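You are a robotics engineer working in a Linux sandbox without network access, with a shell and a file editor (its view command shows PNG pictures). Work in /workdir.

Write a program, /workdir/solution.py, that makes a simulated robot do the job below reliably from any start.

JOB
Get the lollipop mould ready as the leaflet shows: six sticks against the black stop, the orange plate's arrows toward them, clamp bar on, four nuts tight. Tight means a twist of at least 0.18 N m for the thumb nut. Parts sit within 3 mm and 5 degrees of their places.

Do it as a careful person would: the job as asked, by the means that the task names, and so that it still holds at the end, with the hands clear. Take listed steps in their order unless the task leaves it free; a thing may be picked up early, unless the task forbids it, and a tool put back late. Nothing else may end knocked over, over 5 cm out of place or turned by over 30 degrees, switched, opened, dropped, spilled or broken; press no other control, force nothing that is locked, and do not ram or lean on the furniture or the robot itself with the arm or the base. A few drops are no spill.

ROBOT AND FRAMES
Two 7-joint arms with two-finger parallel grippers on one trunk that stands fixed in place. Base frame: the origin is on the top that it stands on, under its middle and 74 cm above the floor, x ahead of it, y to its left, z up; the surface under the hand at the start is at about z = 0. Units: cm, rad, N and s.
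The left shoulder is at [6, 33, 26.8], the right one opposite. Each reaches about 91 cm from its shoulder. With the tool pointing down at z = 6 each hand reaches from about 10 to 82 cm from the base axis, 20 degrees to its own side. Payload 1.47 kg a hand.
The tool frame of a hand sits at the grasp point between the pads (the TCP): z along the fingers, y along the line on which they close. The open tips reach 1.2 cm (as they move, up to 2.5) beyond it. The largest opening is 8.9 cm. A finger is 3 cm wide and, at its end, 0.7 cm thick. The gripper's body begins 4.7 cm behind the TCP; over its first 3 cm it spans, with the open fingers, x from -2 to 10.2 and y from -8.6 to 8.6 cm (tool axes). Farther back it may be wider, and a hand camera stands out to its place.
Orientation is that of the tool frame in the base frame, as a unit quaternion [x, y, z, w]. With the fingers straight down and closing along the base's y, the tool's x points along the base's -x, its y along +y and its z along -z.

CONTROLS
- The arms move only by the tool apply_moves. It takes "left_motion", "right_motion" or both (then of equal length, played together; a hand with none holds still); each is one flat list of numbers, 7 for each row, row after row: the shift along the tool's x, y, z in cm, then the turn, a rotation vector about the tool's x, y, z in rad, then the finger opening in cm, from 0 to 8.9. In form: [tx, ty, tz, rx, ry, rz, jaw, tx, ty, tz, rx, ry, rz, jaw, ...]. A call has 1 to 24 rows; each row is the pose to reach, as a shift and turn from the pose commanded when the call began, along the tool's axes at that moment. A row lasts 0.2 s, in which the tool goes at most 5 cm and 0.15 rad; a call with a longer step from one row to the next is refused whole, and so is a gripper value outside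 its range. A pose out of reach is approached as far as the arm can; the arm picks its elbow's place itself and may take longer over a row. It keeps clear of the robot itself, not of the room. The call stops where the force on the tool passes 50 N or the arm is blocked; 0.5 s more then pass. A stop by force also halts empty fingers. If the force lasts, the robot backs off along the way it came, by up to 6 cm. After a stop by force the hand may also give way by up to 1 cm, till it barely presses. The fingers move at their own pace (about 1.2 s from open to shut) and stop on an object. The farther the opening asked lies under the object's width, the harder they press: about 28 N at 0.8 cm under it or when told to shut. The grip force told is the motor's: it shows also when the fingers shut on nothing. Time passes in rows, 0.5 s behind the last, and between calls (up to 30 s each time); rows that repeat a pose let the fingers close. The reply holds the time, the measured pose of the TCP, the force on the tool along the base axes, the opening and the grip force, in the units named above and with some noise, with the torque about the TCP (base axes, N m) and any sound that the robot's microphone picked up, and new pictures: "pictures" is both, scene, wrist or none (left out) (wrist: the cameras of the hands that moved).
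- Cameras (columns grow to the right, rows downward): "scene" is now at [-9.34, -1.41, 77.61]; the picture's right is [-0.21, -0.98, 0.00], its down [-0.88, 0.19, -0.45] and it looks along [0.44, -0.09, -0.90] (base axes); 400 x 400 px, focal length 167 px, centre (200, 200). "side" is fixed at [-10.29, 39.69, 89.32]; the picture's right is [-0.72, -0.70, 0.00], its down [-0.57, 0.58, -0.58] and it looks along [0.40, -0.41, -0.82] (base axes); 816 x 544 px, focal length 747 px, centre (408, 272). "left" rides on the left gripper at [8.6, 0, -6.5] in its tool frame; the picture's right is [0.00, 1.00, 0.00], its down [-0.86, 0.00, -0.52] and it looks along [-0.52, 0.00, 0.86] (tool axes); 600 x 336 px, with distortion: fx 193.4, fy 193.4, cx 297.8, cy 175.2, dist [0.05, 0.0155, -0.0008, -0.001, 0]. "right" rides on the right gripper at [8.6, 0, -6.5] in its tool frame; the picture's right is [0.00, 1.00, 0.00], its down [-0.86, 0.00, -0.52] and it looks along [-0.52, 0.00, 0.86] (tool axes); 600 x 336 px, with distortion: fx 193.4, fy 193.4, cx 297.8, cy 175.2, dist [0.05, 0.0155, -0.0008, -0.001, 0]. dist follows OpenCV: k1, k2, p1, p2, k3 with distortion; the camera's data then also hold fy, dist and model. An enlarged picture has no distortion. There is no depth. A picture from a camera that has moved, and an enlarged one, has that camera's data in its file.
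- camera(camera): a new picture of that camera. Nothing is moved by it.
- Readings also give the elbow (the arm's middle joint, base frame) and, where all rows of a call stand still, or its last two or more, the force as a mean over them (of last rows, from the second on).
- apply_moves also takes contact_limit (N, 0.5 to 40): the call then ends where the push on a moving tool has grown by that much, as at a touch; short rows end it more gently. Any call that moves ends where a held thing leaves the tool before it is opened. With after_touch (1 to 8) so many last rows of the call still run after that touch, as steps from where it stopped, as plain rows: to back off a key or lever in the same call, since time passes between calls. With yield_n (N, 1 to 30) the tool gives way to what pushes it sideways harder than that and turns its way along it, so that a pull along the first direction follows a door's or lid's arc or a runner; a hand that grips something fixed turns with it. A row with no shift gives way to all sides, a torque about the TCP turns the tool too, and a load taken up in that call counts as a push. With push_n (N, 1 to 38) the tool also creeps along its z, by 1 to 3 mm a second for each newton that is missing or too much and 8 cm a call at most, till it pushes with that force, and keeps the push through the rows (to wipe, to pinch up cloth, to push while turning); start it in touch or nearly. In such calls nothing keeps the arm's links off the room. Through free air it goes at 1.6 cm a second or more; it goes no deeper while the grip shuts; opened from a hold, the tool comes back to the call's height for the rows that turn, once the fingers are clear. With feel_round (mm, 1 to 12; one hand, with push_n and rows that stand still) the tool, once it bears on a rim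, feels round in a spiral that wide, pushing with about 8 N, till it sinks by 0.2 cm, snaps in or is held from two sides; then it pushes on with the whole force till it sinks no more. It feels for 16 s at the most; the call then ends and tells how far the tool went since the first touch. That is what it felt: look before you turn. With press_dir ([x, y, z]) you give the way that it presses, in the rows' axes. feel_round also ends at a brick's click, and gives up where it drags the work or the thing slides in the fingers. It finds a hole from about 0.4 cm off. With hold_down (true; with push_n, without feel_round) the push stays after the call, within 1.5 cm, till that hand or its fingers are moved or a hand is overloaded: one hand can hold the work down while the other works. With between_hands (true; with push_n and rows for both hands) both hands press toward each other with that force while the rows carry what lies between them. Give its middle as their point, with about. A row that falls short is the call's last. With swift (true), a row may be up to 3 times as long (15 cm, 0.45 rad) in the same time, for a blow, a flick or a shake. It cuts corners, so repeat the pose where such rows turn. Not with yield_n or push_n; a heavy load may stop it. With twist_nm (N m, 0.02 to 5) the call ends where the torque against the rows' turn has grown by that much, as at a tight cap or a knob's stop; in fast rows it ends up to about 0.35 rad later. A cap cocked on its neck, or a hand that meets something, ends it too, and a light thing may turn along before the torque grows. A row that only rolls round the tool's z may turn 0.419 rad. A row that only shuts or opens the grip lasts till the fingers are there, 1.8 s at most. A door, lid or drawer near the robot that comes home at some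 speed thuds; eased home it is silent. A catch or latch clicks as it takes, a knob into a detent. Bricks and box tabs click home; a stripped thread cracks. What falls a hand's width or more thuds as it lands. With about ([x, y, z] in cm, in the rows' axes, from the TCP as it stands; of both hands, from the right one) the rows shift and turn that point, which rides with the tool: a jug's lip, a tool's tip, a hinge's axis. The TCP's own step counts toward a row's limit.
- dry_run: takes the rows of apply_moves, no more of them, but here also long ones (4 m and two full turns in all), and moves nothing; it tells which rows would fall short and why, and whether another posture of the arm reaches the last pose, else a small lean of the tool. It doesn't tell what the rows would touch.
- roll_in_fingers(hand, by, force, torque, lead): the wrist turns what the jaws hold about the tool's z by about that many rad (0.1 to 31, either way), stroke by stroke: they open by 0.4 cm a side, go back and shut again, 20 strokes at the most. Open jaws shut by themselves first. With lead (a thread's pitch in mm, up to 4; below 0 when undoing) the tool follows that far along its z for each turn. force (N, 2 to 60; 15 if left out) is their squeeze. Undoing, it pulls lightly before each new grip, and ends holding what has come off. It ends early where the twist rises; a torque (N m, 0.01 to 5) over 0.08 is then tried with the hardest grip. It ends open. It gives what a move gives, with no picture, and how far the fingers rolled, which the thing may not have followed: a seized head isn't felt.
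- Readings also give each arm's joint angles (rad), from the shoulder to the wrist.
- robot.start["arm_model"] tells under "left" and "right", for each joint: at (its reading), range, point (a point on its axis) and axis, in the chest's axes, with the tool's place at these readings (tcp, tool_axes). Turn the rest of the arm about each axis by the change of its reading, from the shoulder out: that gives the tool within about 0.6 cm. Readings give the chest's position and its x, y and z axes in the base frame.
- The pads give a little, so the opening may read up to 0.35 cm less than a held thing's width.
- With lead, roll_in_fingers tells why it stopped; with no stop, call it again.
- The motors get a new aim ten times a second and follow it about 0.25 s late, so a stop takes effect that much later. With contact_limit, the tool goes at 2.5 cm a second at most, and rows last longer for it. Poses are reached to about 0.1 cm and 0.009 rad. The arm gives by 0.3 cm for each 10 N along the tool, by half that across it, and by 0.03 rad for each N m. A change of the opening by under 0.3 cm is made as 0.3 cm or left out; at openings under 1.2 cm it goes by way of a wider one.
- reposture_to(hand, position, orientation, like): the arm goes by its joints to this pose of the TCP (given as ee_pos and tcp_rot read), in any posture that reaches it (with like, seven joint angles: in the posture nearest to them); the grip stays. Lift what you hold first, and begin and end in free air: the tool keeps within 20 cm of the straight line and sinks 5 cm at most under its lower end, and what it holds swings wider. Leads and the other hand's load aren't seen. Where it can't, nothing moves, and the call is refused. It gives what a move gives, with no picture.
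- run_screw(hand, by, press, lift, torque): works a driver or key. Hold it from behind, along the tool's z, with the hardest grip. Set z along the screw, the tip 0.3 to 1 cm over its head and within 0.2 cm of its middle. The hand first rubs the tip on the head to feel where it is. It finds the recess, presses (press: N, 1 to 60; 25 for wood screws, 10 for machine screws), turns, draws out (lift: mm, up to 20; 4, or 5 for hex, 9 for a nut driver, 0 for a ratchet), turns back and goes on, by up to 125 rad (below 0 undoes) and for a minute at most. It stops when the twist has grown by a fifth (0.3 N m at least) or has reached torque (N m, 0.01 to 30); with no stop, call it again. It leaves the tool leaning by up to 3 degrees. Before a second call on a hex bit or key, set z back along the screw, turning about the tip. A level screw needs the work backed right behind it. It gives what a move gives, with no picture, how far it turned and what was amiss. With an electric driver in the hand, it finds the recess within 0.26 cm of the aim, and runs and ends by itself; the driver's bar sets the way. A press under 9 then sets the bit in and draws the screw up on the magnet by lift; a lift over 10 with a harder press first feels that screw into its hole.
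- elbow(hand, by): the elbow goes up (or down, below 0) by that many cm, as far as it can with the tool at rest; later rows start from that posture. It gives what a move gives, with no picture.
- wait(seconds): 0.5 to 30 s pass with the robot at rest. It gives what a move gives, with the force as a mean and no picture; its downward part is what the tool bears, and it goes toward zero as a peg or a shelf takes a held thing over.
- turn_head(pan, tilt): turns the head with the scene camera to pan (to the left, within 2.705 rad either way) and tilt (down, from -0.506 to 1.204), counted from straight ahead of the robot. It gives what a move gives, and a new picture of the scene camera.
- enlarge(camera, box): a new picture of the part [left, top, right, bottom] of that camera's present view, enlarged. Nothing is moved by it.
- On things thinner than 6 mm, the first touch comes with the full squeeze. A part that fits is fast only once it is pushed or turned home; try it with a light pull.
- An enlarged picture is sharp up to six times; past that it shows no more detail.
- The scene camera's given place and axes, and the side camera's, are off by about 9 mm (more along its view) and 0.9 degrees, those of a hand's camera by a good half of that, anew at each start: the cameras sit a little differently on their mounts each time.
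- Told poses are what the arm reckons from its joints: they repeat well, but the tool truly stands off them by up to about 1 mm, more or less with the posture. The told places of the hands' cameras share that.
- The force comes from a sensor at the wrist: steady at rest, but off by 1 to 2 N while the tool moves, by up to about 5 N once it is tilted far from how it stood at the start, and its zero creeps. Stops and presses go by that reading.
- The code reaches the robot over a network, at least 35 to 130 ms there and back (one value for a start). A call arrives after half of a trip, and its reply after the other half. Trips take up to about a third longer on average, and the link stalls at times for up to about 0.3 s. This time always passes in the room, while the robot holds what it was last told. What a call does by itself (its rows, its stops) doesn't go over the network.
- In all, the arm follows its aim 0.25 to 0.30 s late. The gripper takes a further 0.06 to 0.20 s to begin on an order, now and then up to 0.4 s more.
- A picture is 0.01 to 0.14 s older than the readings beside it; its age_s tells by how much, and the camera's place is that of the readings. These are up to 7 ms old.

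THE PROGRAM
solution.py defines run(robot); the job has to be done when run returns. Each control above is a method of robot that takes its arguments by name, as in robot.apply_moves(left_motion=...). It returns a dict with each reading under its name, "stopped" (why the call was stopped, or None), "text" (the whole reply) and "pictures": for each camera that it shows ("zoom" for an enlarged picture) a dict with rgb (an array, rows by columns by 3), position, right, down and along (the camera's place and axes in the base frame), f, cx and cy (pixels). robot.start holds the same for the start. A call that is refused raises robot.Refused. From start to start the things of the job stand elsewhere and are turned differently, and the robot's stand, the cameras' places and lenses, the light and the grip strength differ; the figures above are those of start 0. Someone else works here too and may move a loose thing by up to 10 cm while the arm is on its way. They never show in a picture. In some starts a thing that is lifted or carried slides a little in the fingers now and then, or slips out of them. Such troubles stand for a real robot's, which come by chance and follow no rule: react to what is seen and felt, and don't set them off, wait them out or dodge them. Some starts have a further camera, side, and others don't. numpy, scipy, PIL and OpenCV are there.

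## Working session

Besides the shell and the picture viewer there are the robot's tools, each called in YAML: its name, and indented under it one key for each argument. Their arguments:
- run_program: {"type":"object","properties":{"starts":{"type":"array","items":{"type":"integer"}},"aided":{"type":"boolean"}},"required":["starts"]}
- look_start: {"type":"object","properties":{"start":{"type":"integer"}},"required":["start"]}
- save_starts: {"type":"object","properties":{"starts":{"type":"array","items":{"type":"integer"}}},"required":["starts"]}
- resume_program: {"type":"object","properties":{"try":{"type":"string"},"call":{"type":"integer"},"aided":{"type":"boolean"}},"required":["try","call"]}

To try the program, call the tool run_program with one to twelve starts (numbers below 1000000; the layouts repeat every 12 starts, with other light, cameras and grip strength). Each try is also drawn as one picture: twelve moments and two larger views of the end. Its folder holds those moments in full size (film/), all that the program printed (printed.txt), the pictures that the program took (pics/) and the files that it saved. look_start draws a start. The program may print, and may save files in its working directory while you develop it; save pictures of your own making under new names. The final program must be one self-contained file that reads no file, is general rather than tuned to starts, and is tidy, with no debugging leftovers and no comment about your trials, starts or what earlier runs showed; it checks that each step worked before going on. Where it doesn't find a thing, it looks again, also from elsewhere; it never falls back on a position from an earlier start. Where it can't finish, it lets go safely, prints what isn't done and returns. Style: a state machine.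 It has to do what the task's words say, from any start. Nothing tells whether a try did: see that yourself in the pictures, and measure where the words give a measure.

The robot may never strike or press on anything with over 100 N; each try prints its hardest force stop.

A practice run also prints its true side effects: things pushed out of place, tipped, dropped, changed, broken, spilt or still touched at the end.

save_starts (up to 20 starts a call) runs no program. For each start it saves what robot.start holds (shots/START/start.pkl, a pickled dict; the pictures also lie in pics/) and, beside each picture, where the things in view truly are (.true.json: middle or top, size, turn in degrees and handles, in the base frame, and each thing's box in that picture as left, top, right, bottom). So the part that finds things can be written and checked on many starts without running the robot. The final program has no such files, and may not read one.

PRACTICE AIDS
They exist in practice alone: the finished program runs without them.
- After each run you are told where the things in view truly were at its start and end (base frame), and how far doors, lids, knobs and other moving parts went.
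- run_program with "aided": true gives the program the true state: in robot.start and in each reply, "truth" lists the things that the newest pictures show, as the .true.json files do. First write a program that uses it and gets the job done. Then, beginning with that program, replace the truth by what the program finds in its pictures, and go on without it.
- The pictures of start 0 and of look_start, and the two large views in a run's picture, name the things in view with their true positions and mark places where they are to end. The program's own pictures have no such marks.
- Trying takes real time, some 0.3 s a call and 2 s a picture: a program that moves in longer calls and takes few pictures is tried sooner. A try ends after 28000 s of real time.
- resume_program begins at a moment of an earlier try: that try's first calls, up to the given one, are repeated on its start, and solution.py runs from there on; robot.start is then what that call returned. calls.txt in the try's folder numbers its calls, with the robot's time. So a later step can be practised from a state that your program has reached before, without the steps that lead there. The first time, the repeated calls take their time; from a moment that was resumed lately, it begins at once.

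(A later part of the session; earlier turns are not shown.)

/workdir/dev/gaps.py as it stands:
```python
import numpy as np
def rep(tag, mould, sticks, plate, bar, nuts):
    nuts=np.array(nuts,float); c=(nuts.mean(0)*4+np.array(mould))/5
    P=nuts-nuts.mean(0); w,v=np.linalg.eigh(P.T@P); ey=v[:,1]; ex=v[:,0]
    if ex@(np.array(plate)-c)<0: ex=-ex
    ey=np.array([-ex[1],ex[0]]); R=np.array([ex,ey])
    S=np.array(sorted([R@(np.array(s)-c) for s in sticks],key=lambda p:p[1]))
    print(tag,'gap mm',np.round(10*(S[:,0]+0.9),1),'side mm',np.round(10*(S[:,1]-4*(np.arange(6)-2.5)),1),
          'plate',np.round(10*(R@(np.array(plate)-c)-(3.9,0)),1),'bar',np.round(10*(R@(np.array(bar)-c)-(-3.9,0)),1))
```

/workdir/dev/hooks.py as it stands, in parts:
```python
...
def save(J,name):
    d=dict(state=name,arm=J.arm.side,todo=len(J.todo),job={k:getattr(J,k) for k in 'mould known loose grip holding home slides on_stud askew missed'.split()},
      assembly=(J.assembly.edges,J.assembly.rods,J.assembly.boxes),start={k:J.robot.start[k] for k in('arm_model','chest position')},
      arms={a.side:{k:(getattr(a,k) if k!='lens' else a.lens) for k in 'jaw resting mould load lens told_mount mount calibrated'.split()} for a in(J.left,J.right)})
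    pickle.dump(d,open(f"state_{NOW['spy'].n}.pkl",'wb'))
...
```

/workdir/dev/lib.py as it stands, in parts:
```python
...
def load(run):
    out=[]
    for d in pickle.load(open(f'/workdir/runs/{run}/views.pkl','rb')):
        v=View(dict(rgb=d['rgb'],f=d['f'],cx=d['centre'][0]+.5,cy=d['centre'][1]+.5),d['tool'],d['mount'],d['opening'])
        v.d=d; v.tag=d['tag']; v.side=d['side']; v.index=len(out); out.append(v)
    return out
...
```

```bash
cd /workdir && cp solution.py solution_v048.py && python3 - <<'E'
import sys; sys.path.insert(0,'/workdir/dev')
from gaps import rep
rep(216,(19.8,-8.2),[(18.9,-10.3),(19.5,-18.3),(19.2,-14.3),(18.5,-6.3),(17.9,1.7),(18.2,-2.3)],(23.5,-7.9),(15.7,-8.5),[(22.4,5.2),(24.6,-20.9),(16.8,-21.6),(14.6,4.5)])
rep(217,(18.8,-3.6),[(16.7,-9.3),(19.6,6.5),(18.8,2.5),(18.1,-1.4),(17.4,-5.4),(16.0,-13.2)],(22.4,-4.2),(14.8,-2.8),[(20.0,-17.1),(24.8,8.6),(12.4,-15.7),(17.2,10.1)])
rep(218,(20.2,-4.6),[(20.2,1.5),(20.8,5.4),(18.9,-6.4),(17.6,-14.4),(18.2,-10.4),(19.5,-2.5)],(24.0,-5.2),(16.2,-4.1),[(21.9,-18.1),(25.9,7.8),(14.2,-16.9),(18.2,9.0)])
rep(219,(18.1,-9.4),[(15.0,0.2),(19.1,-19.4),(18.2,-15.4),(17.4,-11.6),(16.6,-7.7),(15.8,-3.7)],(21.7,-8.6),(14.0,-10.2),[(24.4,-21.4),(16.8,-23.0),(19.0,4.2),(11.4,2.6)])
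rep(220,(21.2,-12.2),[(18.2,-2.6),(22.1,-22.2),(18.9,-6.5),(19.7,-10.4),(20.5,-14.4),(21.3,-18.3)],(24.9,-11.5),(17.2,-12.9),[(27.4,-24.3),(19.8,-25.8),(22.3,1.4),(14.6,-0.2)])
rep(221,(15.8,-4.0),[(14.0,5.9),(15.7,-14.1),(15.3,-10.0),(14.9,-6.0),(14.6,-2.0),(14.3,1.9)],(19.5,-3.6),(11.7,-4.3),[(10.4,8.7),(20.8,-16.6),(13.0,-17.4),(18.2,9.4)])
rep(222,(26.3,-8.7),[(24.6,-2.8),(24.2,1.2),(26.1,-18.7),(25.8,-14.7),(25.4,-10.7),(25.0,-6.8)],(30.0,-8.2),(22.2,-9.0),[(23.4,-22.1),(31.2,-21.3),(20.9,4.0),(28.7,4.7)])
rep(223,(25.4,-9.9),[(22.9,-0.1),(24.0,-8.0),(23.5,-4.1),(24.6,-12.1),(25.1,-16.0),(25.7,-20.0)],(29.1,-9.4),(21.4,-10.4),[(30.8,-22.4),(23.1,-23.4),(27.2,3.6),(19.5,2.5)])
rep(224,(25.6,-6.0),[(25.6,0.1),(26.3,4.1),(22.7,-15.7),(23.4,-11.7),(24.2,-7.8),(24.9,-3.9)],(29.3,-6.6),(21.6,-5.2),[(26.9,-19.5),(19.2,-18.1),(31.6,6.2),(23.9,7.6)])
rep(225,(23.3,-8.5),[(20.9,1.3),(23.6,-18.6),(23.0,-14.5),(22.5,-10.7),(22.0,-6.7),(21.4,-2.7)],(27.0,-8.0),(19.3,-9.0),[(28.7,-21.0),(17.5,4.0),(21.0,-22.0),(25.2,5.0)])
rep(226,(19.9,12.4),[(20.7,18.4),(19.5,14.6),(18.2,10.8),(17.0,7.0),(15.7,3.2),(21.9,22.2)],(23.5,11.2),(16.0,13.6),[(20.0,26.1),(19.3,-1.2),(11.9,1.2),(27.4,23.7)])
rep(227,(25.5,-10.1),[(24.1,-8.3),(24.8,-12.2),(25.4,-16.1),(26.1,-20.1),(23.4,-4.3),(22.8,-0.4)],(29.2,-9.4),(21.5,-10.7),[(31.4,-22.3),(23.7,-23.7),(27.0,3.5),(19.3,2.2)])
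E
python3 - <<'E'
from PIL import Image, ImageDraw
import glob
M=Image.new('RGB',(1600,900))
for i,n in enumerate(range(216,228)):
    fs=sorted(glob.glob(f'/workdir/runs/048_start{n}/pics/*_zoom.png'),key=lambda f:int(f.split('/')[-1].split('_')[0]))
    im=Image.open(fs[-1]).convert('RGB'); im.thumbnail((400,300)); M.paste(im,((i%4)*400,(i//4)*300))
    ImageDraw.Draw(M).text(((i%4)*400+4,(i//4)*300+4),f"{n} {fs[-1].split('/')[-1]}",fill=(255,255,0))
M.save('/tmp/ends.png')
E
ls runs/048_start216/film; sed -n 1525,1560p solution.py; sed -n 1120,1200p solution.py
```

```text
216 gap mm [-0.8 -0.5 -0.1 -0.8 -0.4 -0.1] side mm [-0.5 -0.4 -0.3 -0.1 -0.   0.1] plate [-0.3 -0.2] bar [-0.5  0.3]
217 gap mm [ 0.7  0.5  0.2 -0.2 -0.5  0.1] side mm [ 0.2 -0.2 -0.6  0.1 -0.3  0.5] plate [-0.8  0.4] bar [-0.1  0.3]
218 gap mm [-0.5 -0.7  0.1  0.1  0.9  0.9] side mm [-1.  -0.6  0.  -0.5  0.1 -0.5] plate [ 0.7 -0.3] bar [-0.  -1.4]
219 gap mm [-0.3 -0.8 -0.8 -0.6 -0.2  0.1] side mm [-0.2  0.8 -0.4 -0.6  0.2  0. ] plate [-0.6  0.1] bar [-1.2  0.3]
220 gap mm [-0.4 -0.6 -0.8 -0.8 -0.9 -0.1] side mm [ 0.1 -0.1 -0.3  0.5  0.3 -0.1] plate [ 0.1 -0.5] bar [-0.2  0.9]
221 gap mm [-0.5 -0.4 -0.4  0.6  1.5  2.5] side mm [-0.8  0.4  0.6  0.7 -0.2 -0.1] plate [-0.2 -0.1] bar [-0.5  0.7]
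222 gap mm [-0.6  0.3  0.1 -0.2 -0.3 -0.5] side mm [ 0.3  0.4  0.6 -0.2 -0.   0.2] plate [0.3 1.1] bar [-0.1  0.5]
223 gap mm [ 0.1 -0.4  0.1 -0.2  0.2 -0.3] side mm [-0.5 -0.1 -0.8  0.7 -0.   0.4] plate [ 0.3 -0.2] bar [0.7 0.5]
224 gap mm [-0.4 -0.7  0.1 -0.  -0.3 -0.6] side mm [-0.7 -0.1 -0.3 -0.7 -0.1  0.5] plate [0.1 0.7] bar [-0.1  0.6]
225 gap mm [ 0.  -0.4 -0.3  0.1 -0.5 -0.1] side mm [-0.7  0.7 -0.9 -0.6 -0.2  0.1] plate [-0.1 -0.2] bar [0.3 0.2]
226 gap mm [-0.4  0.2 -0.2  0.4  0.1 -0.3] side mm [-0.2 -0.1 -0.2 -0.1 -0.2 -0.4] plate [ 1. -0.] bar [ 0.2 -0.4]
227 gap mm [-0.7 -0.9 -0.3 -0.6 -0.8 -0.2] side mm [ 0.   0.6  0.1 -0.3  0.3 -0.2] plate [-0.2  0.3] bar [-0.3  0.4]
00_0s.png
01_35s.png
02_69s.png
03_123s.png
04_175s.png
05_242s.png
06_340s.png
07_481s.png
08_630s.png
09_784s.png
10_916s.png
11_1035s.png
        if isinstance(step.part, Strip):
            self.track_mould()
        return self.make_room

    def recover(self):
        """Starts the step again from wherever the trouble has left it."""
        if self.holding and self.has_hold():
            return self.put_back if self.askew or self.step.failures % 4 == 3 else self.carry
        self.let_go()
        self.arm.rise(CRUISE_HEIGHT)
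        if self.on_stud:
            return self.screw
        self.known, self.astray = self.astray, []
        return self.make_room if self.mould is not None else self.prepare

    def put_back(self):
        """Sets down what is held where it came from."""
        arm, pick = self.arm, self.loose @ self.grip
        if np.hypot(*(arm.aim - pick)[:2, 3]) > 1 or angle_between(arm.aim, pick) > 0.1:
            height = CRUISE_HEIGHT if isinstance(self.part, Strip) else CARRY_HEIGHT
            arm.rise(height)
            arm.travel(raised(pick, height - pick[2, 3]), [pick])
        arm.feel(raised(pick, -0.3), 4, step=0.3)
        if not self.askew:
            self.missed.append(pick)
        self.let_go()
        return self.recover

    def give_up(self):
        """Sets down what is held: where it came from, or else right here."""
        if self.holding and self.has_hold():
            try:
                self.put_back()
            except Trouble:
                self.arm.feel(raised(self.arm.aim, -self.arm.aim[2, 3]), 4, step=0.3)
        self.let_go()
        q, scores = arm.postures([flat((*foot[:2], NUT_SEAT), yaw) @ NUT_GRIP for yaw in yaws])
        for swing in range(len(SWINGS)):
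            jump = np.abs(np.roll(q[:, swing], -1, 0) - q[:, swing]).max(1)
            good = scores[:, swing] > margin
            onward = np.tile(good & np.roll(good, -1) & (jump < 0.45), 2)
            for start in np.flatnonzero((onward & ~np.roll(onward, 1))[:len(yaws)]):
                steps = min(np.argmin(onward[start:]), 28)
                if steps >= 2:
                    yield yaws[start], steps * step, q[start, swing]

    def tool_at(self, turned):
        return flat(self.foot, self.first - turned) @ NUT_GRIP

    def twist(self):
        """The torque with which the nut resists."""
        return self.arm.torque[2] - self.idle_twist

    def angle(self):
        """How far the hand is into its stroke."""
        middle = self.sweep / 2
        return middle + wrap(yaw_of(self.tool_at(middle)) - yaw_of(self.arm.tool))

    def roll(self, angle, step, sink=0.0, **options):
        """Turns the hand clockwise about its own axis."""
        count = int(abs(angle) / step) + 1
        rows = [(0, 0, share * sink, 0, 0, share * angle, self.arm.jaw)
                for share in np.arange(1, count + 1) / count]
        return self.arm.send(np.ravel(rows).tolist(), **options)

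    def regrip(self):
        """Opens, goes back to the start of the stroke and shuts on the nut again."""
        arm, start = self.arm, self.tool_at(0)
        arm.fingers(NUT.size[0] + 1.0)
        if self.angle() > 0.05:
            self.roll(-self.angle(), 0.4)
        if gap(arm.aim, start) > 0.05 or angle_between(arm.aim, start) > 0.02:
            arm.move(start)
        self.idle_twist = arm.torque[2]
        arm.fingers(0)
        if abs(arm.width - NUT.size[0]) > 0.3:
            raise Trouble("the fingers did not find the nut on its stud")

    def stroke(self, angle, step, torque=None):
        """Turns the held nut on; given a torque, it ends and tells if the nut resists with that."""
        if self.angle() > self.sweep - 0.15:
            self.regrip()
        before = self.angle()
        angle = min(angle, self.sweep - before)
        lead = THREAD_PITCH / (2 * np.pi) * (self.foot[2] > NUT_SEAT)
        limit = {"twist_nm": max(0.02, torque - self.twist())} if torque else {}
        stopped = self.roll(angle, step, lead * angle, **limit)
        gained = self.angle() - before
        if "torque" not in (stopped or "") and (stopped or gained < angle / 3):
            raise Trouble("the hand was stopped while turning")
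        self.turned += gained
        self.foot[2] -= lead * gained
        return bool(stopped)

    def take_hold(self):
        arm = self.arm
        arm.move(raised(self.tool_at(0), 4), raised(self.tool_at(0), 1.6))
        if arm.feel(self.tool_at(0), 5, step=0.3):
            raise Trouble("the fingers met something on the way down")
        while not arm.in_reach([self.tool_at(turned) for turned in np.linspace(0, self.sweep, 16)]):
            self.sweep *= 0.8
            if self.sweep < 0.25:
                raise Trouble("the hand has no room to turn it")
        self.regrip()

    def run_down(self):
        while not self.stroke(self.sweep, 0.4, 0.1):
            if self.turned > 9 * 2 * np.pi:
                raise Trouble("it does not take its thread")

    def tighten(self):
        """Turns the nut till it resists with the torque asked for, then on till the pads slip."""
        if not any(self.stroke(0.5, 0.05, TIGHT) for _ in range(8)):
            raise Trouble("it does not get tight")
        enough = self.turned + 1.4
        while self.turned < enough:
            self.stroke(0.8, 0.05)
```

View /tmp/ends.png

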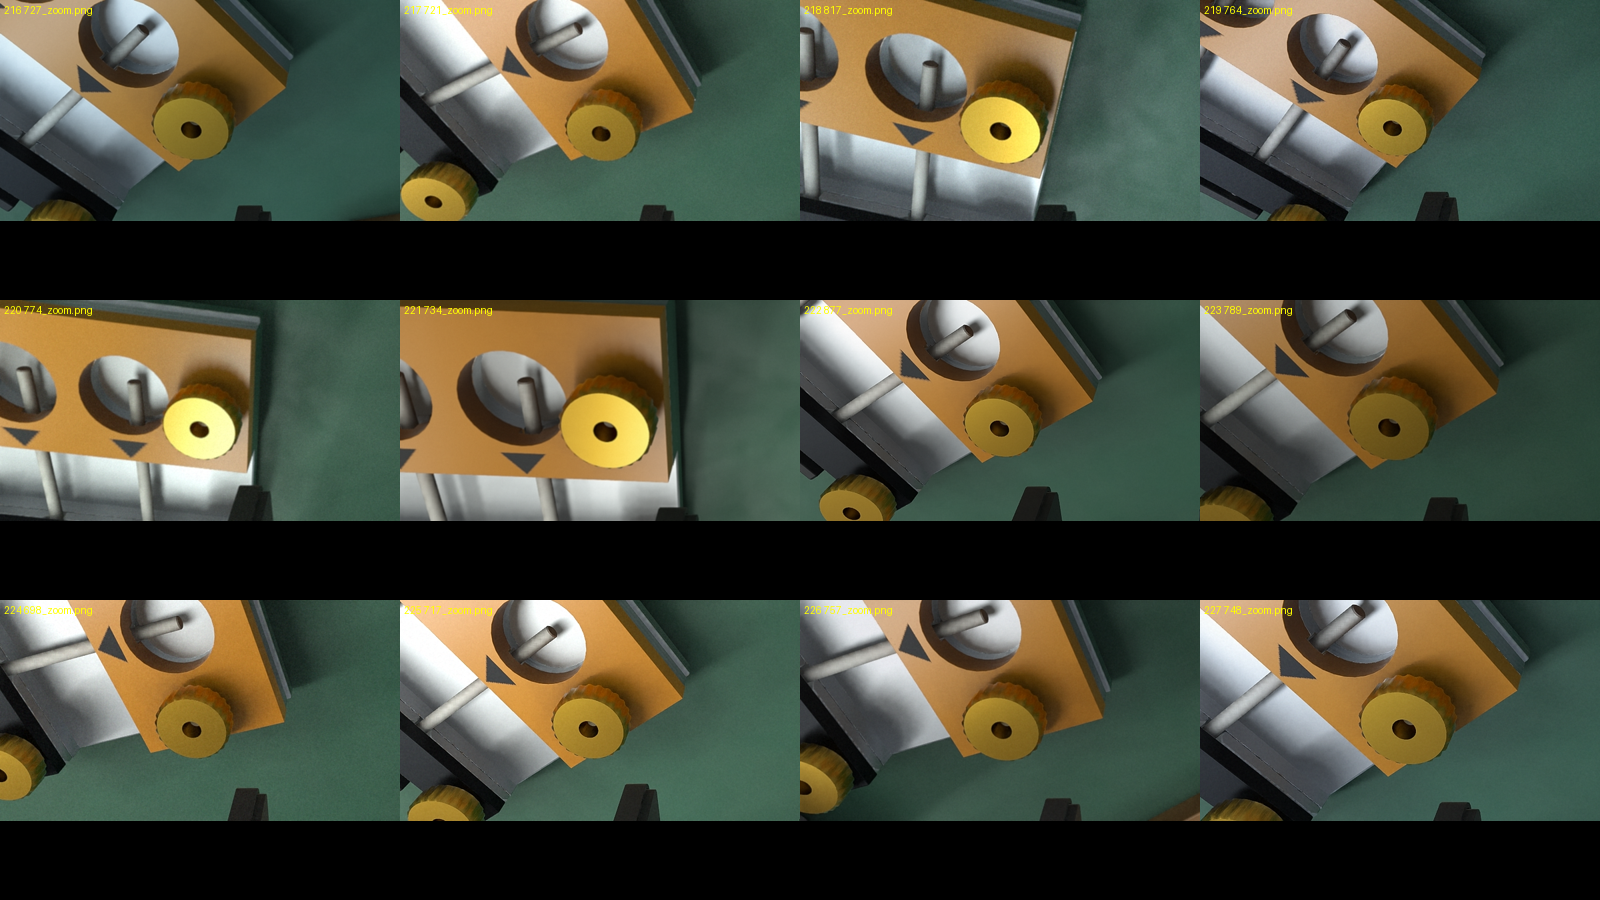

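```bash
cd /workdir && ls runs/048_start221/pics | grep png | tr '\n' ' '; echo; head -5 runs/048_start221/calls.txt; wc -l runs/048_start221/calls.txt; cat runs/048_start221/pics/734_zoom.json; grep -n "class View" -A60 solution.py | head -120
```

```text
000_left.png 000_right.png 000_scene.png 000_side.png 009_zoom.png 014_zoom.png 017_zoom.png 022_zoom.png 026_zoom.png 031_zoom.png 035_zoom.png 039_zoom.png 045_zoom.png 049_zoom.png 060_zoom.png 061_zoom.png 071_zoom.png 074_zoom.png 081_zoom.png 085_zoom.png 096_zoom.png 097_zoom.png 106_zoom.png 110_zoom.png 115_zoom.png 119_zoom.png 130_zoom.png 131_zoom.png 140_zoom.png 143_zoom.png 149_zoom.png 152_zoom.png 163_zoom.png 164_zoom.png 173_zoom.png 176_zoom.png 182_zoom.png 185_zoom.png 195_zoom.png 196_zoom.png 205_zoom.png 208_zoom.png 213_zoom.png 217_zoom.png 220_zoom.png 225_zoom.png 230_zoom.png 234_zoom.png 244_zoom.png 245_zoom.png 253_zoom.png 256_zoom.png 263_zoom.png 267_zoom.png 271_zoom.png 275_zoom.png 278_zoom.png 282_zoom.png 288_zoom.png 291_zoom.png 299_zoom.png 303_zoom.png 304_zoom.png 311_zoom.png 315_zoom.png 316_zoom.png 320_zoom.png 324_zoom.png 329_zoom.png 333_zoom.png 340_zoom.png 347_zoom.png 348_zoom.png 354_zoom.png 357_zoom.png 358_zoom.png 366_zoom.png 370_zoom.png 373_zoom.png 377_zoom.png 383_zoom.png 386_zoom.png 395_zoom.png 396_zoom.png 406_zoom.png 409_zoom.png 466_zoom.png 469_zoom.png 474_zoom.png 477_zoom.png 487_zoom.png 488_zoom.png 498_zoom.png 501_zoom.png 549_zoom.png 552_zoom.png 557_zoom.png 560_zoom.png 570_zoom.png 571_zoom.png 580_zoom.png 583_zoom.png 647_zoom.png 650_zoom.png 656_zoom.png 659_zoom.png 668_zoom.png 669_zoom.png 679_zoom.png 682_zoom.png 731_zoom.png 734_zoom.png 
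1 4.5 s reposture_to
2 6.5 s reposture_to
3 10.2 s reposture_to
4 13.9 s reposture_to
5 15.8 s reposture_to
678 runs/048_start221/calls.txt
{"position": [30.11, -20.13, 18.49], "right": [0.1504, -0.9887, -0.0007], "down": [-0.8455, -0.129, 0.5181], "along": [-0.5124, -0.0773, -0.8553], "f": 880.5, "cx": 554.5, "cy": 182.7, "age_s": 0.028}270:class View:
271-    """An enlarged picture of a hand's camera, with the tool's pose at that time."""
272-
273-    def __init__(self, picture, tool, mount, opening):
274-        self.rgb, self.focal = picture["rgb"], picture["f"]
275-        self.centre = np.array([picture["cx"], picture["cy"]]) - 0.5
276-        self.size = np.array(self.rgb.shape[1::-1])
277-        self.tool, self.mount, self.opening = tool, mount, opening
278-        self.tone = cv2.GaussianBlur(self.rgb.astype(np.float32) / 255, (0, 0), 0.8)
279-        tip, inner = fingertip(opening), opening / 2 - 0.1
280-        self.screens = [(tool, (-4, -6, -15), (4, 6, -4.3))]
281-        for side in (-1, 1):
282-            for thickness, end in ((1.1, tip + 0.1), (3.0, tip - 2.6)):
283-                y = sorted([side * inner, side * (inner + thickness)])
284-                self.screens.append((tool, (-1.7, y[0], -5), (1.7, y[1], end)))
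285-
286-    @property
287-    def camera(self):
288-        return self.tool @ self.mount
289-
290-    @cached_property
291-    def things(self):
292-        """How little each pixel looks like bare table."""
293-        return colours(self.rgb)["any"]
294-
295-    def project(self, points):
296-        local = apply(inverse(self.camera), points)
297-        return self.focal * local[..., :2] / np.maximum(local[..., 2:], 0.1) + self.centre
298-
299-    def shows(self, points, boxes=()):
300-        """Which points lie in the picture, with no finger or box (pose, low, high) before them."""
301-        pixels = self.project(points)
302-        shown = np.all((pixels > 3) & (pixels < self.size - 4), -1)
303-        for frame, low, high in [*self.screens, *boxes]:
304-            eye = apply(inverse(frame), self.camera[:3, 3])
305-            rays = apply(inverse(frame), points) - eye + 1e-9
306-            a, b = (np.array(low) - eye) / rays, (np.array(high) - eye) / rays
307-            enter, leave = np.minimum(a, b).max(-1), np.maximum(a, b).min(-1)
308-            shown &= ~((enter < np.minimum(leave, 0.995) - 0.002) & (leave > 0))
309-        return shown
310-
311-    def plan(self, low, high, height, scale):
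312-        """The level patch between two corners seen from straight above, and what of it shows."""
313-        x, y = (np.arange(a, b, 1 / scale) for a, b in zip(low, high))
314-        points = np.stack(np.broadcast_arrays(x[None], y[:, None], height), -1)
315-        pixels = self.project(points).astype(np.float32)
316-        return cv2.remap(self.rgb, pixels, None, cv2.INTER_LINEAR), self.shows(points), points
317-
318-    def edge_strength(self, pixels, normals, reach):
319-        """Contrast across each normal, at every half pixel out to the reach."""
320-        steps = np.arange(-reach - 0.5, reach + 0.6, 0.5)
321-        across = pixels[:, None] + steps[None, :, None] * normals[:, None]
322-        sideways = normals[:, None, ::-1] * (-1, 1)
323-        tones = np.mean([sample(self.tone, across + k * sideways) for k in (-1.5, 0, 1.5)], 0)
324-        brightness = tones.mean((1, 2))[:, None] + 0.02
325-        return np.linalg.norm(tones[:, 2:] - tones[:, :-2], axis=-1) / (2 * np.sqrt(brightness))
326-
327-
328-def taken_up(views, points):
329-    """Which points may lie in some thing, as no view shows bare table through them."""
330-    taken = np.ones(points.shape[:-1], bool)
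```

```bash
cd /workdir && cat > dev/track.py <<'E'
"""Plan views of the mould (cavity side up), from all pictures of a try in a range of calls."""
import sys,glob,json,numpy as np,cv2
from PIL import Image,ImageDraw
run,cx,cy,yaw,lo,hi=sys.argv[1],*map(float,sys.argv[2:5]),int(sys.argv[5]),int(sys.argv[6])
a=np.radians(yaw+90); R=np.array([[np.cos(a),-np.sin(a)],[np.sin(a),np.cos(a)]])
S=22
X,Y=np.meshgrid(np.arange(7.5,-7.5,-1/S),np.arange(15.5,-15.5,-1/S),indexing='ij')
P=np.stack([X,Y],-1)@R.T+(cx,cy); P=np.dstack([P,np.full(X.shape,2.1)])
out=[]
for f in sorted(glob.glob(run+'/pics/*_zoom.png')):
    n=int(f.split('/')[-1][:3])
    if not lo<=n<=hi: continue
    c=json.load(open(f[:-3]+'json')); im=np.array(Image.open(f).convert('RGB'))
    D=P-c['position']; z=D@c['along']
    u=c['f']*(D@c['right'])/z+c['cx']-.5; v=c['f']*(D@c['down'])/z+c['cy']-.5
    ok=(z>0)&(u>0)&(v>0)&(u<im.shape[1])&(v<im.shape[0])
    if ok[:, :int(9*S)].mean()<float(sys.argv[7]) : continue
    o=Image.fromarray(cv2.remap(im,u.astype('f'),v.astype('f'),cv2.INTER_CUBIC)*ok[...,None].astype('uint8'))
    ImageDraw.Draw(o).text((3,3),str(n),fill=(255,255,0)); out.append(o)
w,h=out[0].size; C=3
M=Image.new('RGB',(w*C,h*((len(out)+C-1)//C)))
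for i,o in enumerate(out): M.paste(o,((i%C)*w,(i//C)*h))
M.save('/tmp/track.png'); print(len(out),M.size)
E
python3 dev/track.py runs/048_start221 15.8 -3.95 -84.5 240 740 0.6
```

```text
27 (2046, 2970)
```

View /tmp/track.png

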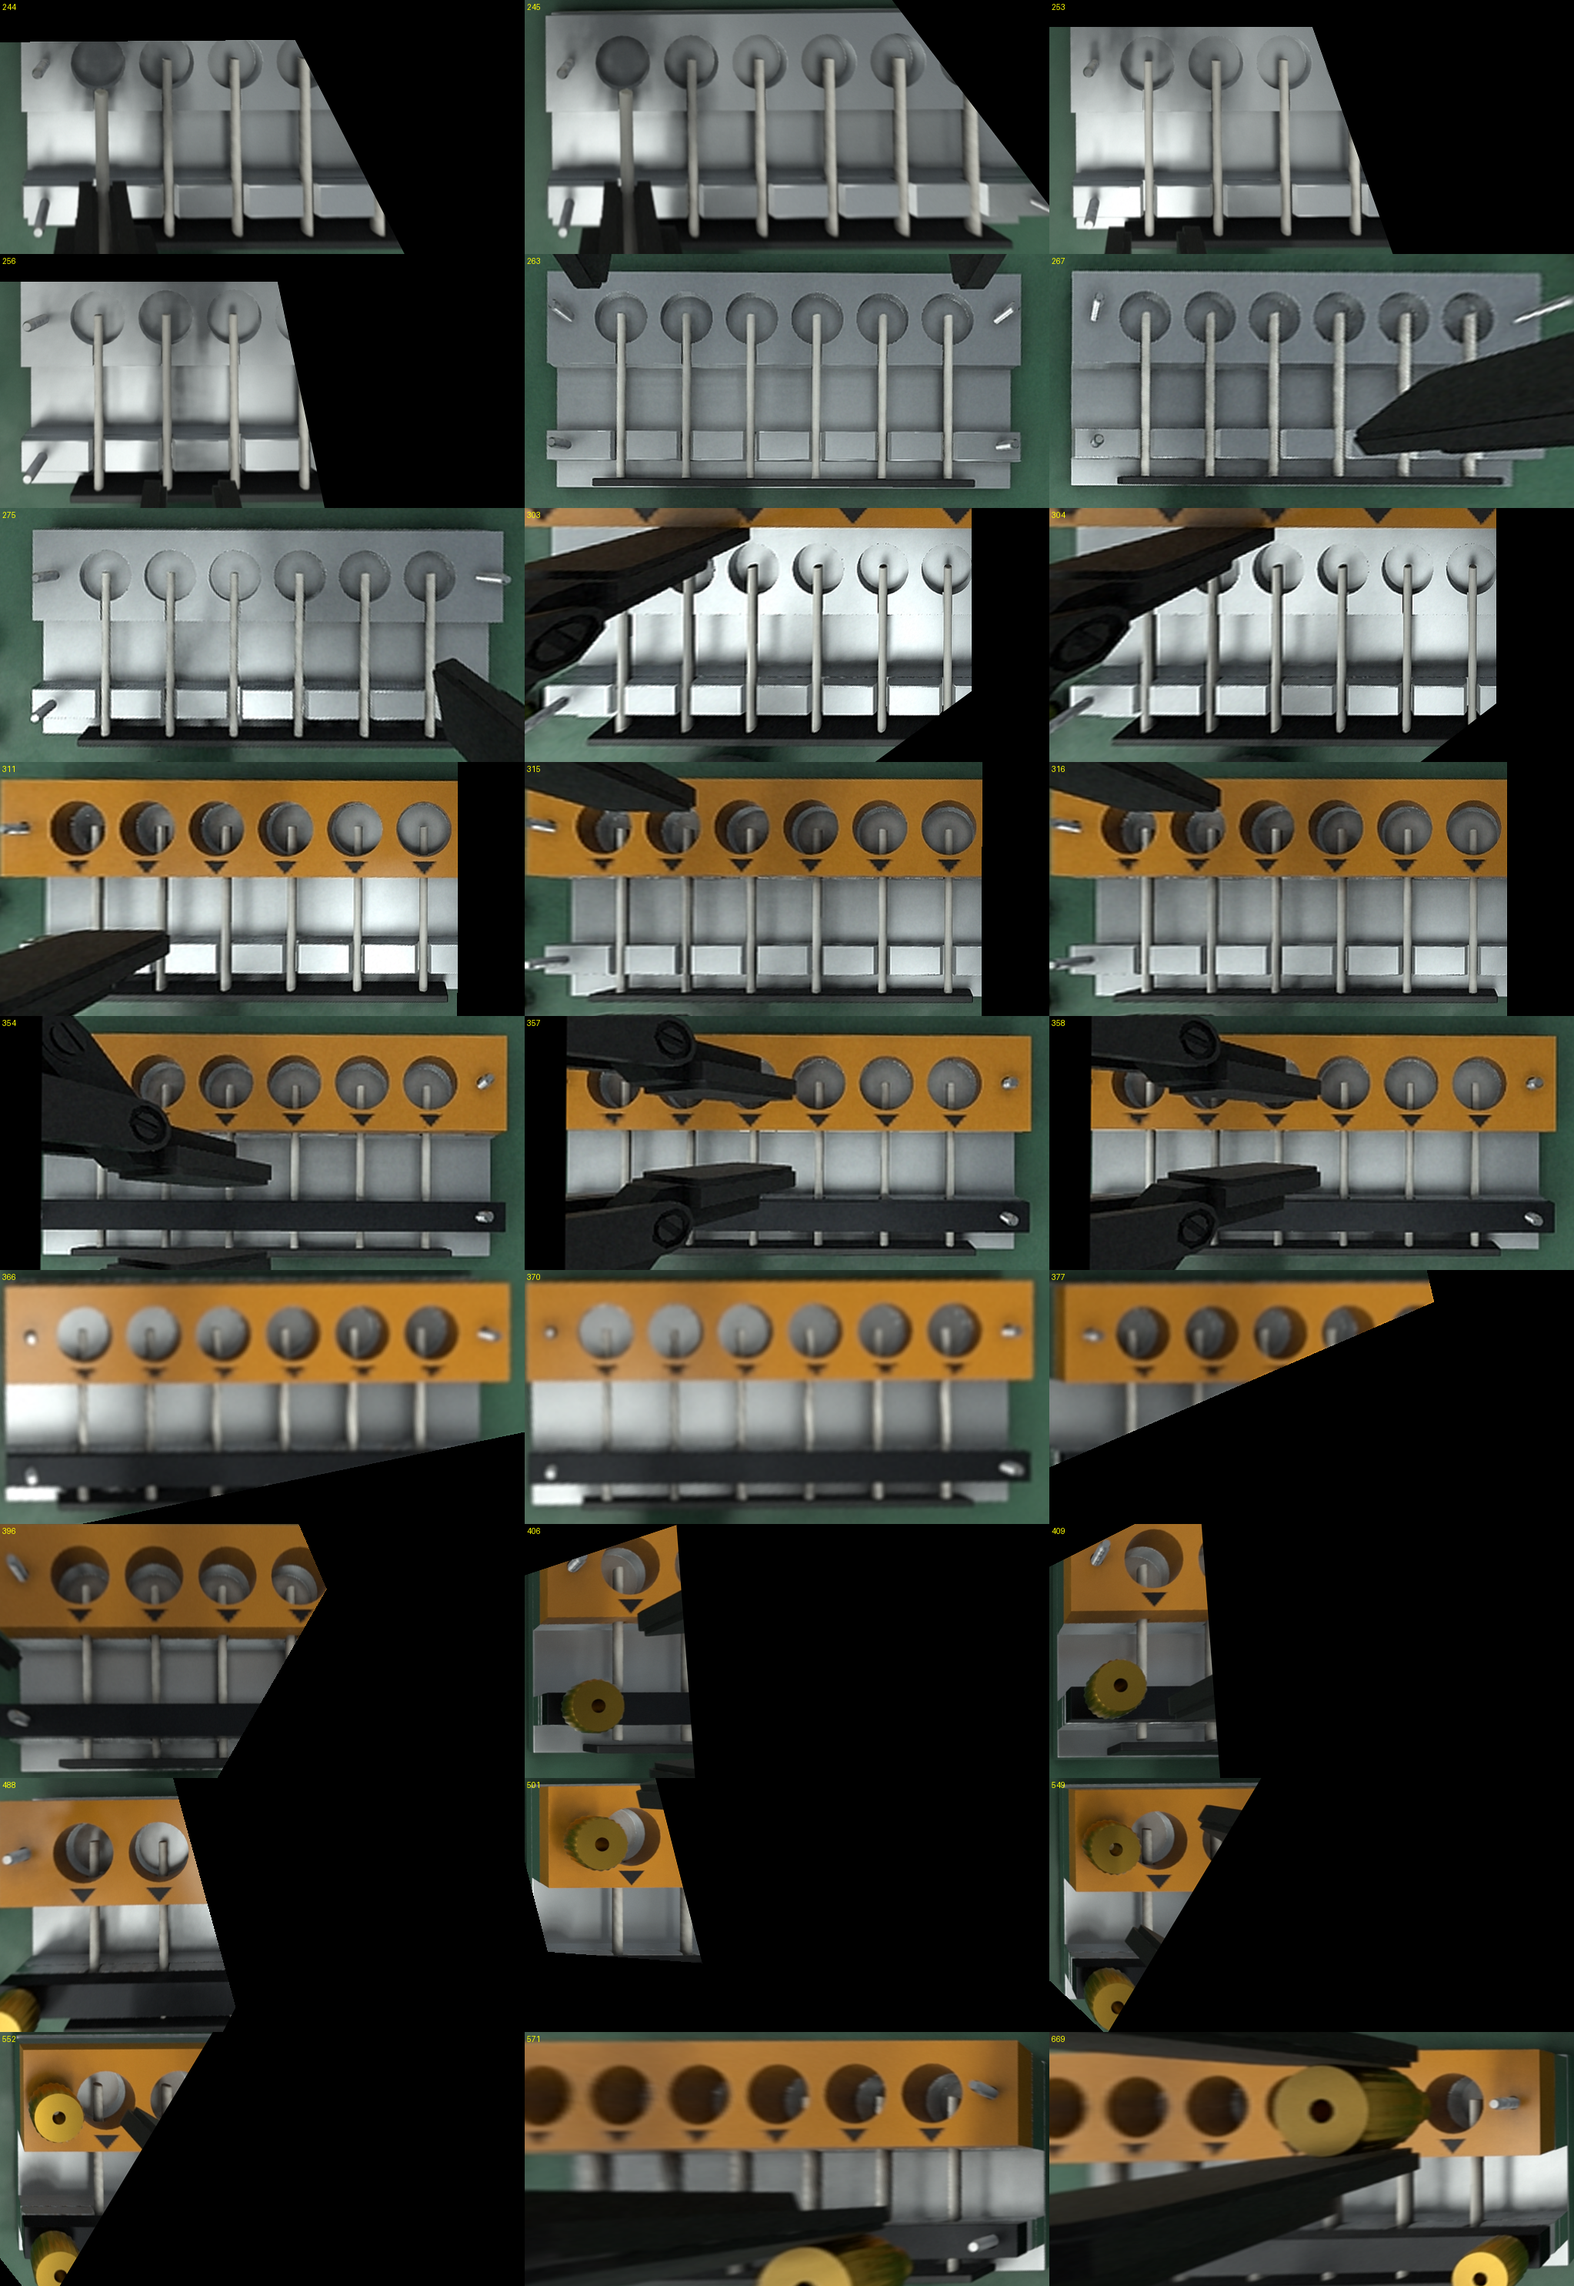

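```bash
cd /workdir && python3 - <<'E'
from PIL import Image, ImageDraw
fs=[395,396,406,409,466,469,488,549,552]
M=Image.new('RGB',(1800,1020))
for i,n in enumerate(fs):
    im=Image.open(f'runs/048_start221/pics/{n}_zoom.png').convert('RGB'); print(im.size)
    im.thumbnail((600,340)); M.paste(im,((i%3)*600,(i//3)*340)); ImageDraw.Draw(M).text(((i%3)*600+4,(i//3)*340+4),str(n),fill=(255,255,0))
M.save('/tmp/c.png')
E
sed -n 335,440p runs/048_start221/calls.txt | tr '\n' ';'
```

```text
(600, 332)
(600, 332)
(600, 332)
(600, 332)
(600, 332)
(600, 332)
(600, 332)
(600, 332)
(600, 332)
335 426.5 s wait;336 426.6 s enlarge;337 429.8 s apply_moves;338 433.4 s reposture_to;339 433.5 s dry_run;340 434.6 s wait;341 434.7 s enlarge;342 435.8 s apply_moves;343 436.9 s wait;344 436.9 s enlarge;345 441.1 s apply_moves;346 445.7 s apply_moves;347 447.1 s apply_moves;348 448.5 s apply_moves;349 449.6 s apply_moves;350 449.7 s dry_run;351 452.6 s apply_moves;352 453.7 s wait;353 453.7 s enlarge;354 453.9 s enlarge;355 455.2 s apply_moves;356 457.3 s apply_moves;357 460.9 s apply_moves;358 462.8 s apply_moves;359 463.8 s apply_moves;360 465.2 s apply_moves;361 469.5 s reposture_to;362 470.6 s wait;363 470.7 s enlarge;364 471.9 s apply_moves;365 473.0 s wait;366 473.1 s enlarge;367 474.4 s apply_moves;368 476.3 s apply_moves;369 476.4 s dry_run;370 477.8 s apply_moves;371 479.2 s apply_moves;372 481.8 s apply_moves;373 483.1 s apply_moves;374 485.7 s apply_moves;375 487.1 s apply_moves;376 490.2 s apply_moves;377 491.4 s apply_moves;378 494.1 s apply_moves;379 495.5 s apply_moves;380 498.3 s apply_moves;381 499.4 s apply_moves;382 502.0 s apply_moves;383 503.4 s apply_moves;384 506.5 s apply_moves;385 507.5 s apply_moves;386 510.1 s apply_moves;387 511.4 s apply_moves;388 514.4 s apply_moves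;389 515.6 s apply_moves;390 518.3 s apply_moves;391 519.5 s apply_moves;392 522.5 s apply_moves;393 524.2 s apply_moves;394 526.9 s apply_moves;395 528.4 s apply_moves;396 531.4 s apply_moves;397 532.7 s apply_moves;398 535.3 s apply_moves;399 536.7 s apply_moves;400 539.9 s apply_moves;401 541.1 s apply_moves;402 543.9 s apply_moves;403 545.3 s apply_moves;404 548.4 s apply_moves;405 549.6 s apply_moves;406 552.3 s apply_moves;407 553.8 s apply_moves;408 556.9 s apply_moves;409 561.2 s apply_moves;410 562.8 s apply_moves;411 564.0 s apply_moves;412 566.7 s apply_moves;413 568.1 s apply_moves;414 573.0 s apply_moves;415 577.0 s apply_moves;416 579.0 s apply_moves;417 580.1 s apply_moves;418 581.2 s wait;419 581.2 s enlarge;420 582.3 s apply_moves;421 583.6 s wait;422 583.7 s enlarge;423 585.5 s apply_moves;424 587.9 s reposture_to;425 587.9 s dry_run;426 589.0 s wait;427 589.1 s enlarge;428 590.1 s apply_moves;429 591.4 s wait;430 591.5 s enlarge;431 594.8 s apply_moves;432 599.2 s apply_moves;433 600.6 s apply_moves;434 602.1 s apply_moves;435 602.9 s apply_moves;436 603.0 s dry_run;437 604.5 s apply_moves;438 605.5 s wait;439 605.6 s enlarge;440 605.7 s enlarge;
```

View /tmp/c.png

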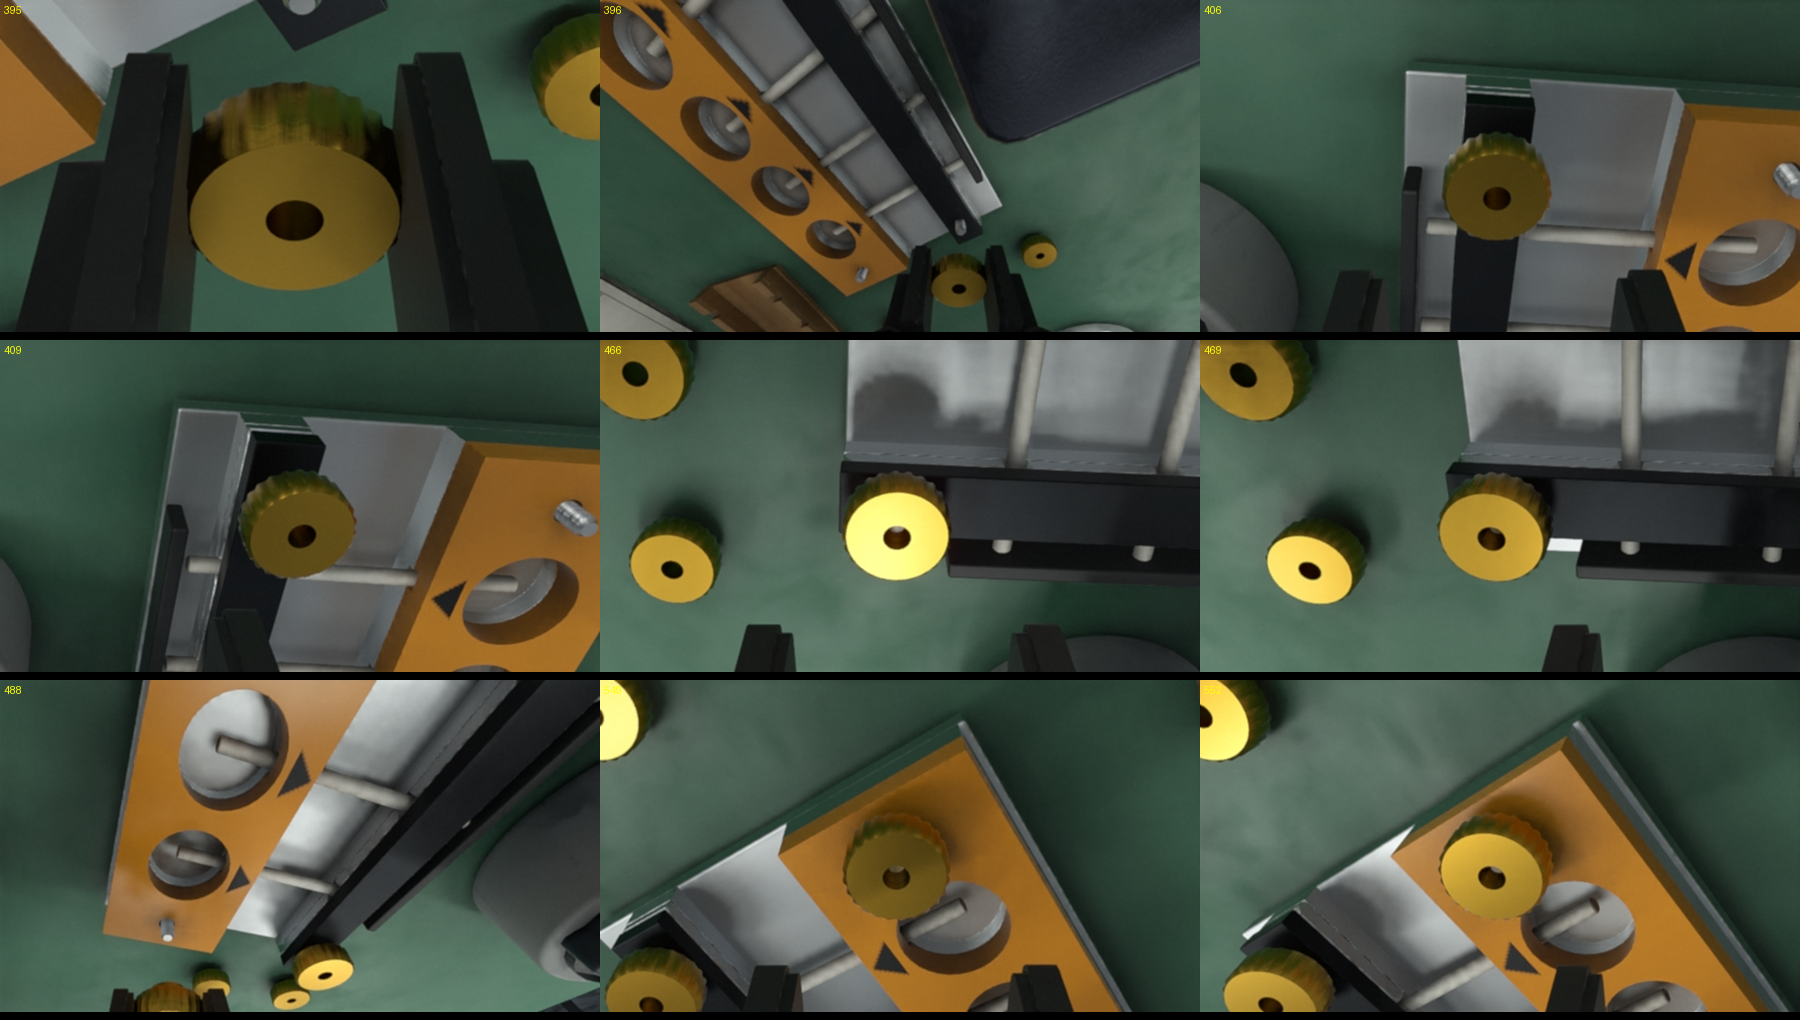

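```bash
cd /workdir && cat > dev/track2.py <<'E'
"""Strips across the stick ends (tips above, stop ends below) for chosen pictures of a try."""
import sys,json,numpy as np,cv2
from PIL import Image,ImageDraw
run,cx,cy,yaw=sys.argv[1],*map(float,sys.argv[2:5])
a=np.radians(yaw+90); R=np.array([[np.cos(a),-np.sin(a)],[np.sin(a),np.cos(a)]])
S=60
xs=np.r_[np.arange(5.0,3.2,-1/S),np.arange(-4.9,-6.7,-1/S)]
X,Y=np.meshgrid(xs,np.arange(12.5,-12.5,-1/S),indexing='ij')
P=np.stack([X,Y],-1)@R.T+(cx,cy); P=np.dstack([P,np.full(X.shape,2.1)])
out=[]
for n in sys.argv[5:]:
    f=f'{run}/pics/{int(n):03d}_zoom.png'
    c=json.load(open(f[:-3]+'json')); im=np.array(Image.open(f).convert('RGB'))
    D=P-c['position']; z=D@c['along']
    u=c['f']*(D@c['right'])/z+c['cx']-.5; v=c['f']*(D@c['down'])/z+c['cy']-.5
    o=Image.fromarray(cv2.remap(im,u.astype('f'),v.astype('f'),cv2.INTER_CUBIC))
    d=ImageDraw.Draw(o); d.text((3,3),str(n),fill=(255,255,0))
    for x in (4.1,-5.9):
        r=int(np.argmin(abs(xs-x)))
        for k in range(0,o.size[0],12): d.point((k,r),fill=(255,0,0)); d.point((k+1,r),fill=(255,0,0))
    out.append(np.vstack([np.array(o),np.full((4,o.size[0],3),255,'uint8')]))
Image.fromarray(np.vstack(out)).save('/tmp/track.png')
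E
python3 dev/track2.py runs/048_start221 15.8 -3.95 -84.5 263 316 358 370 396 406
```

```text
(no output)
```

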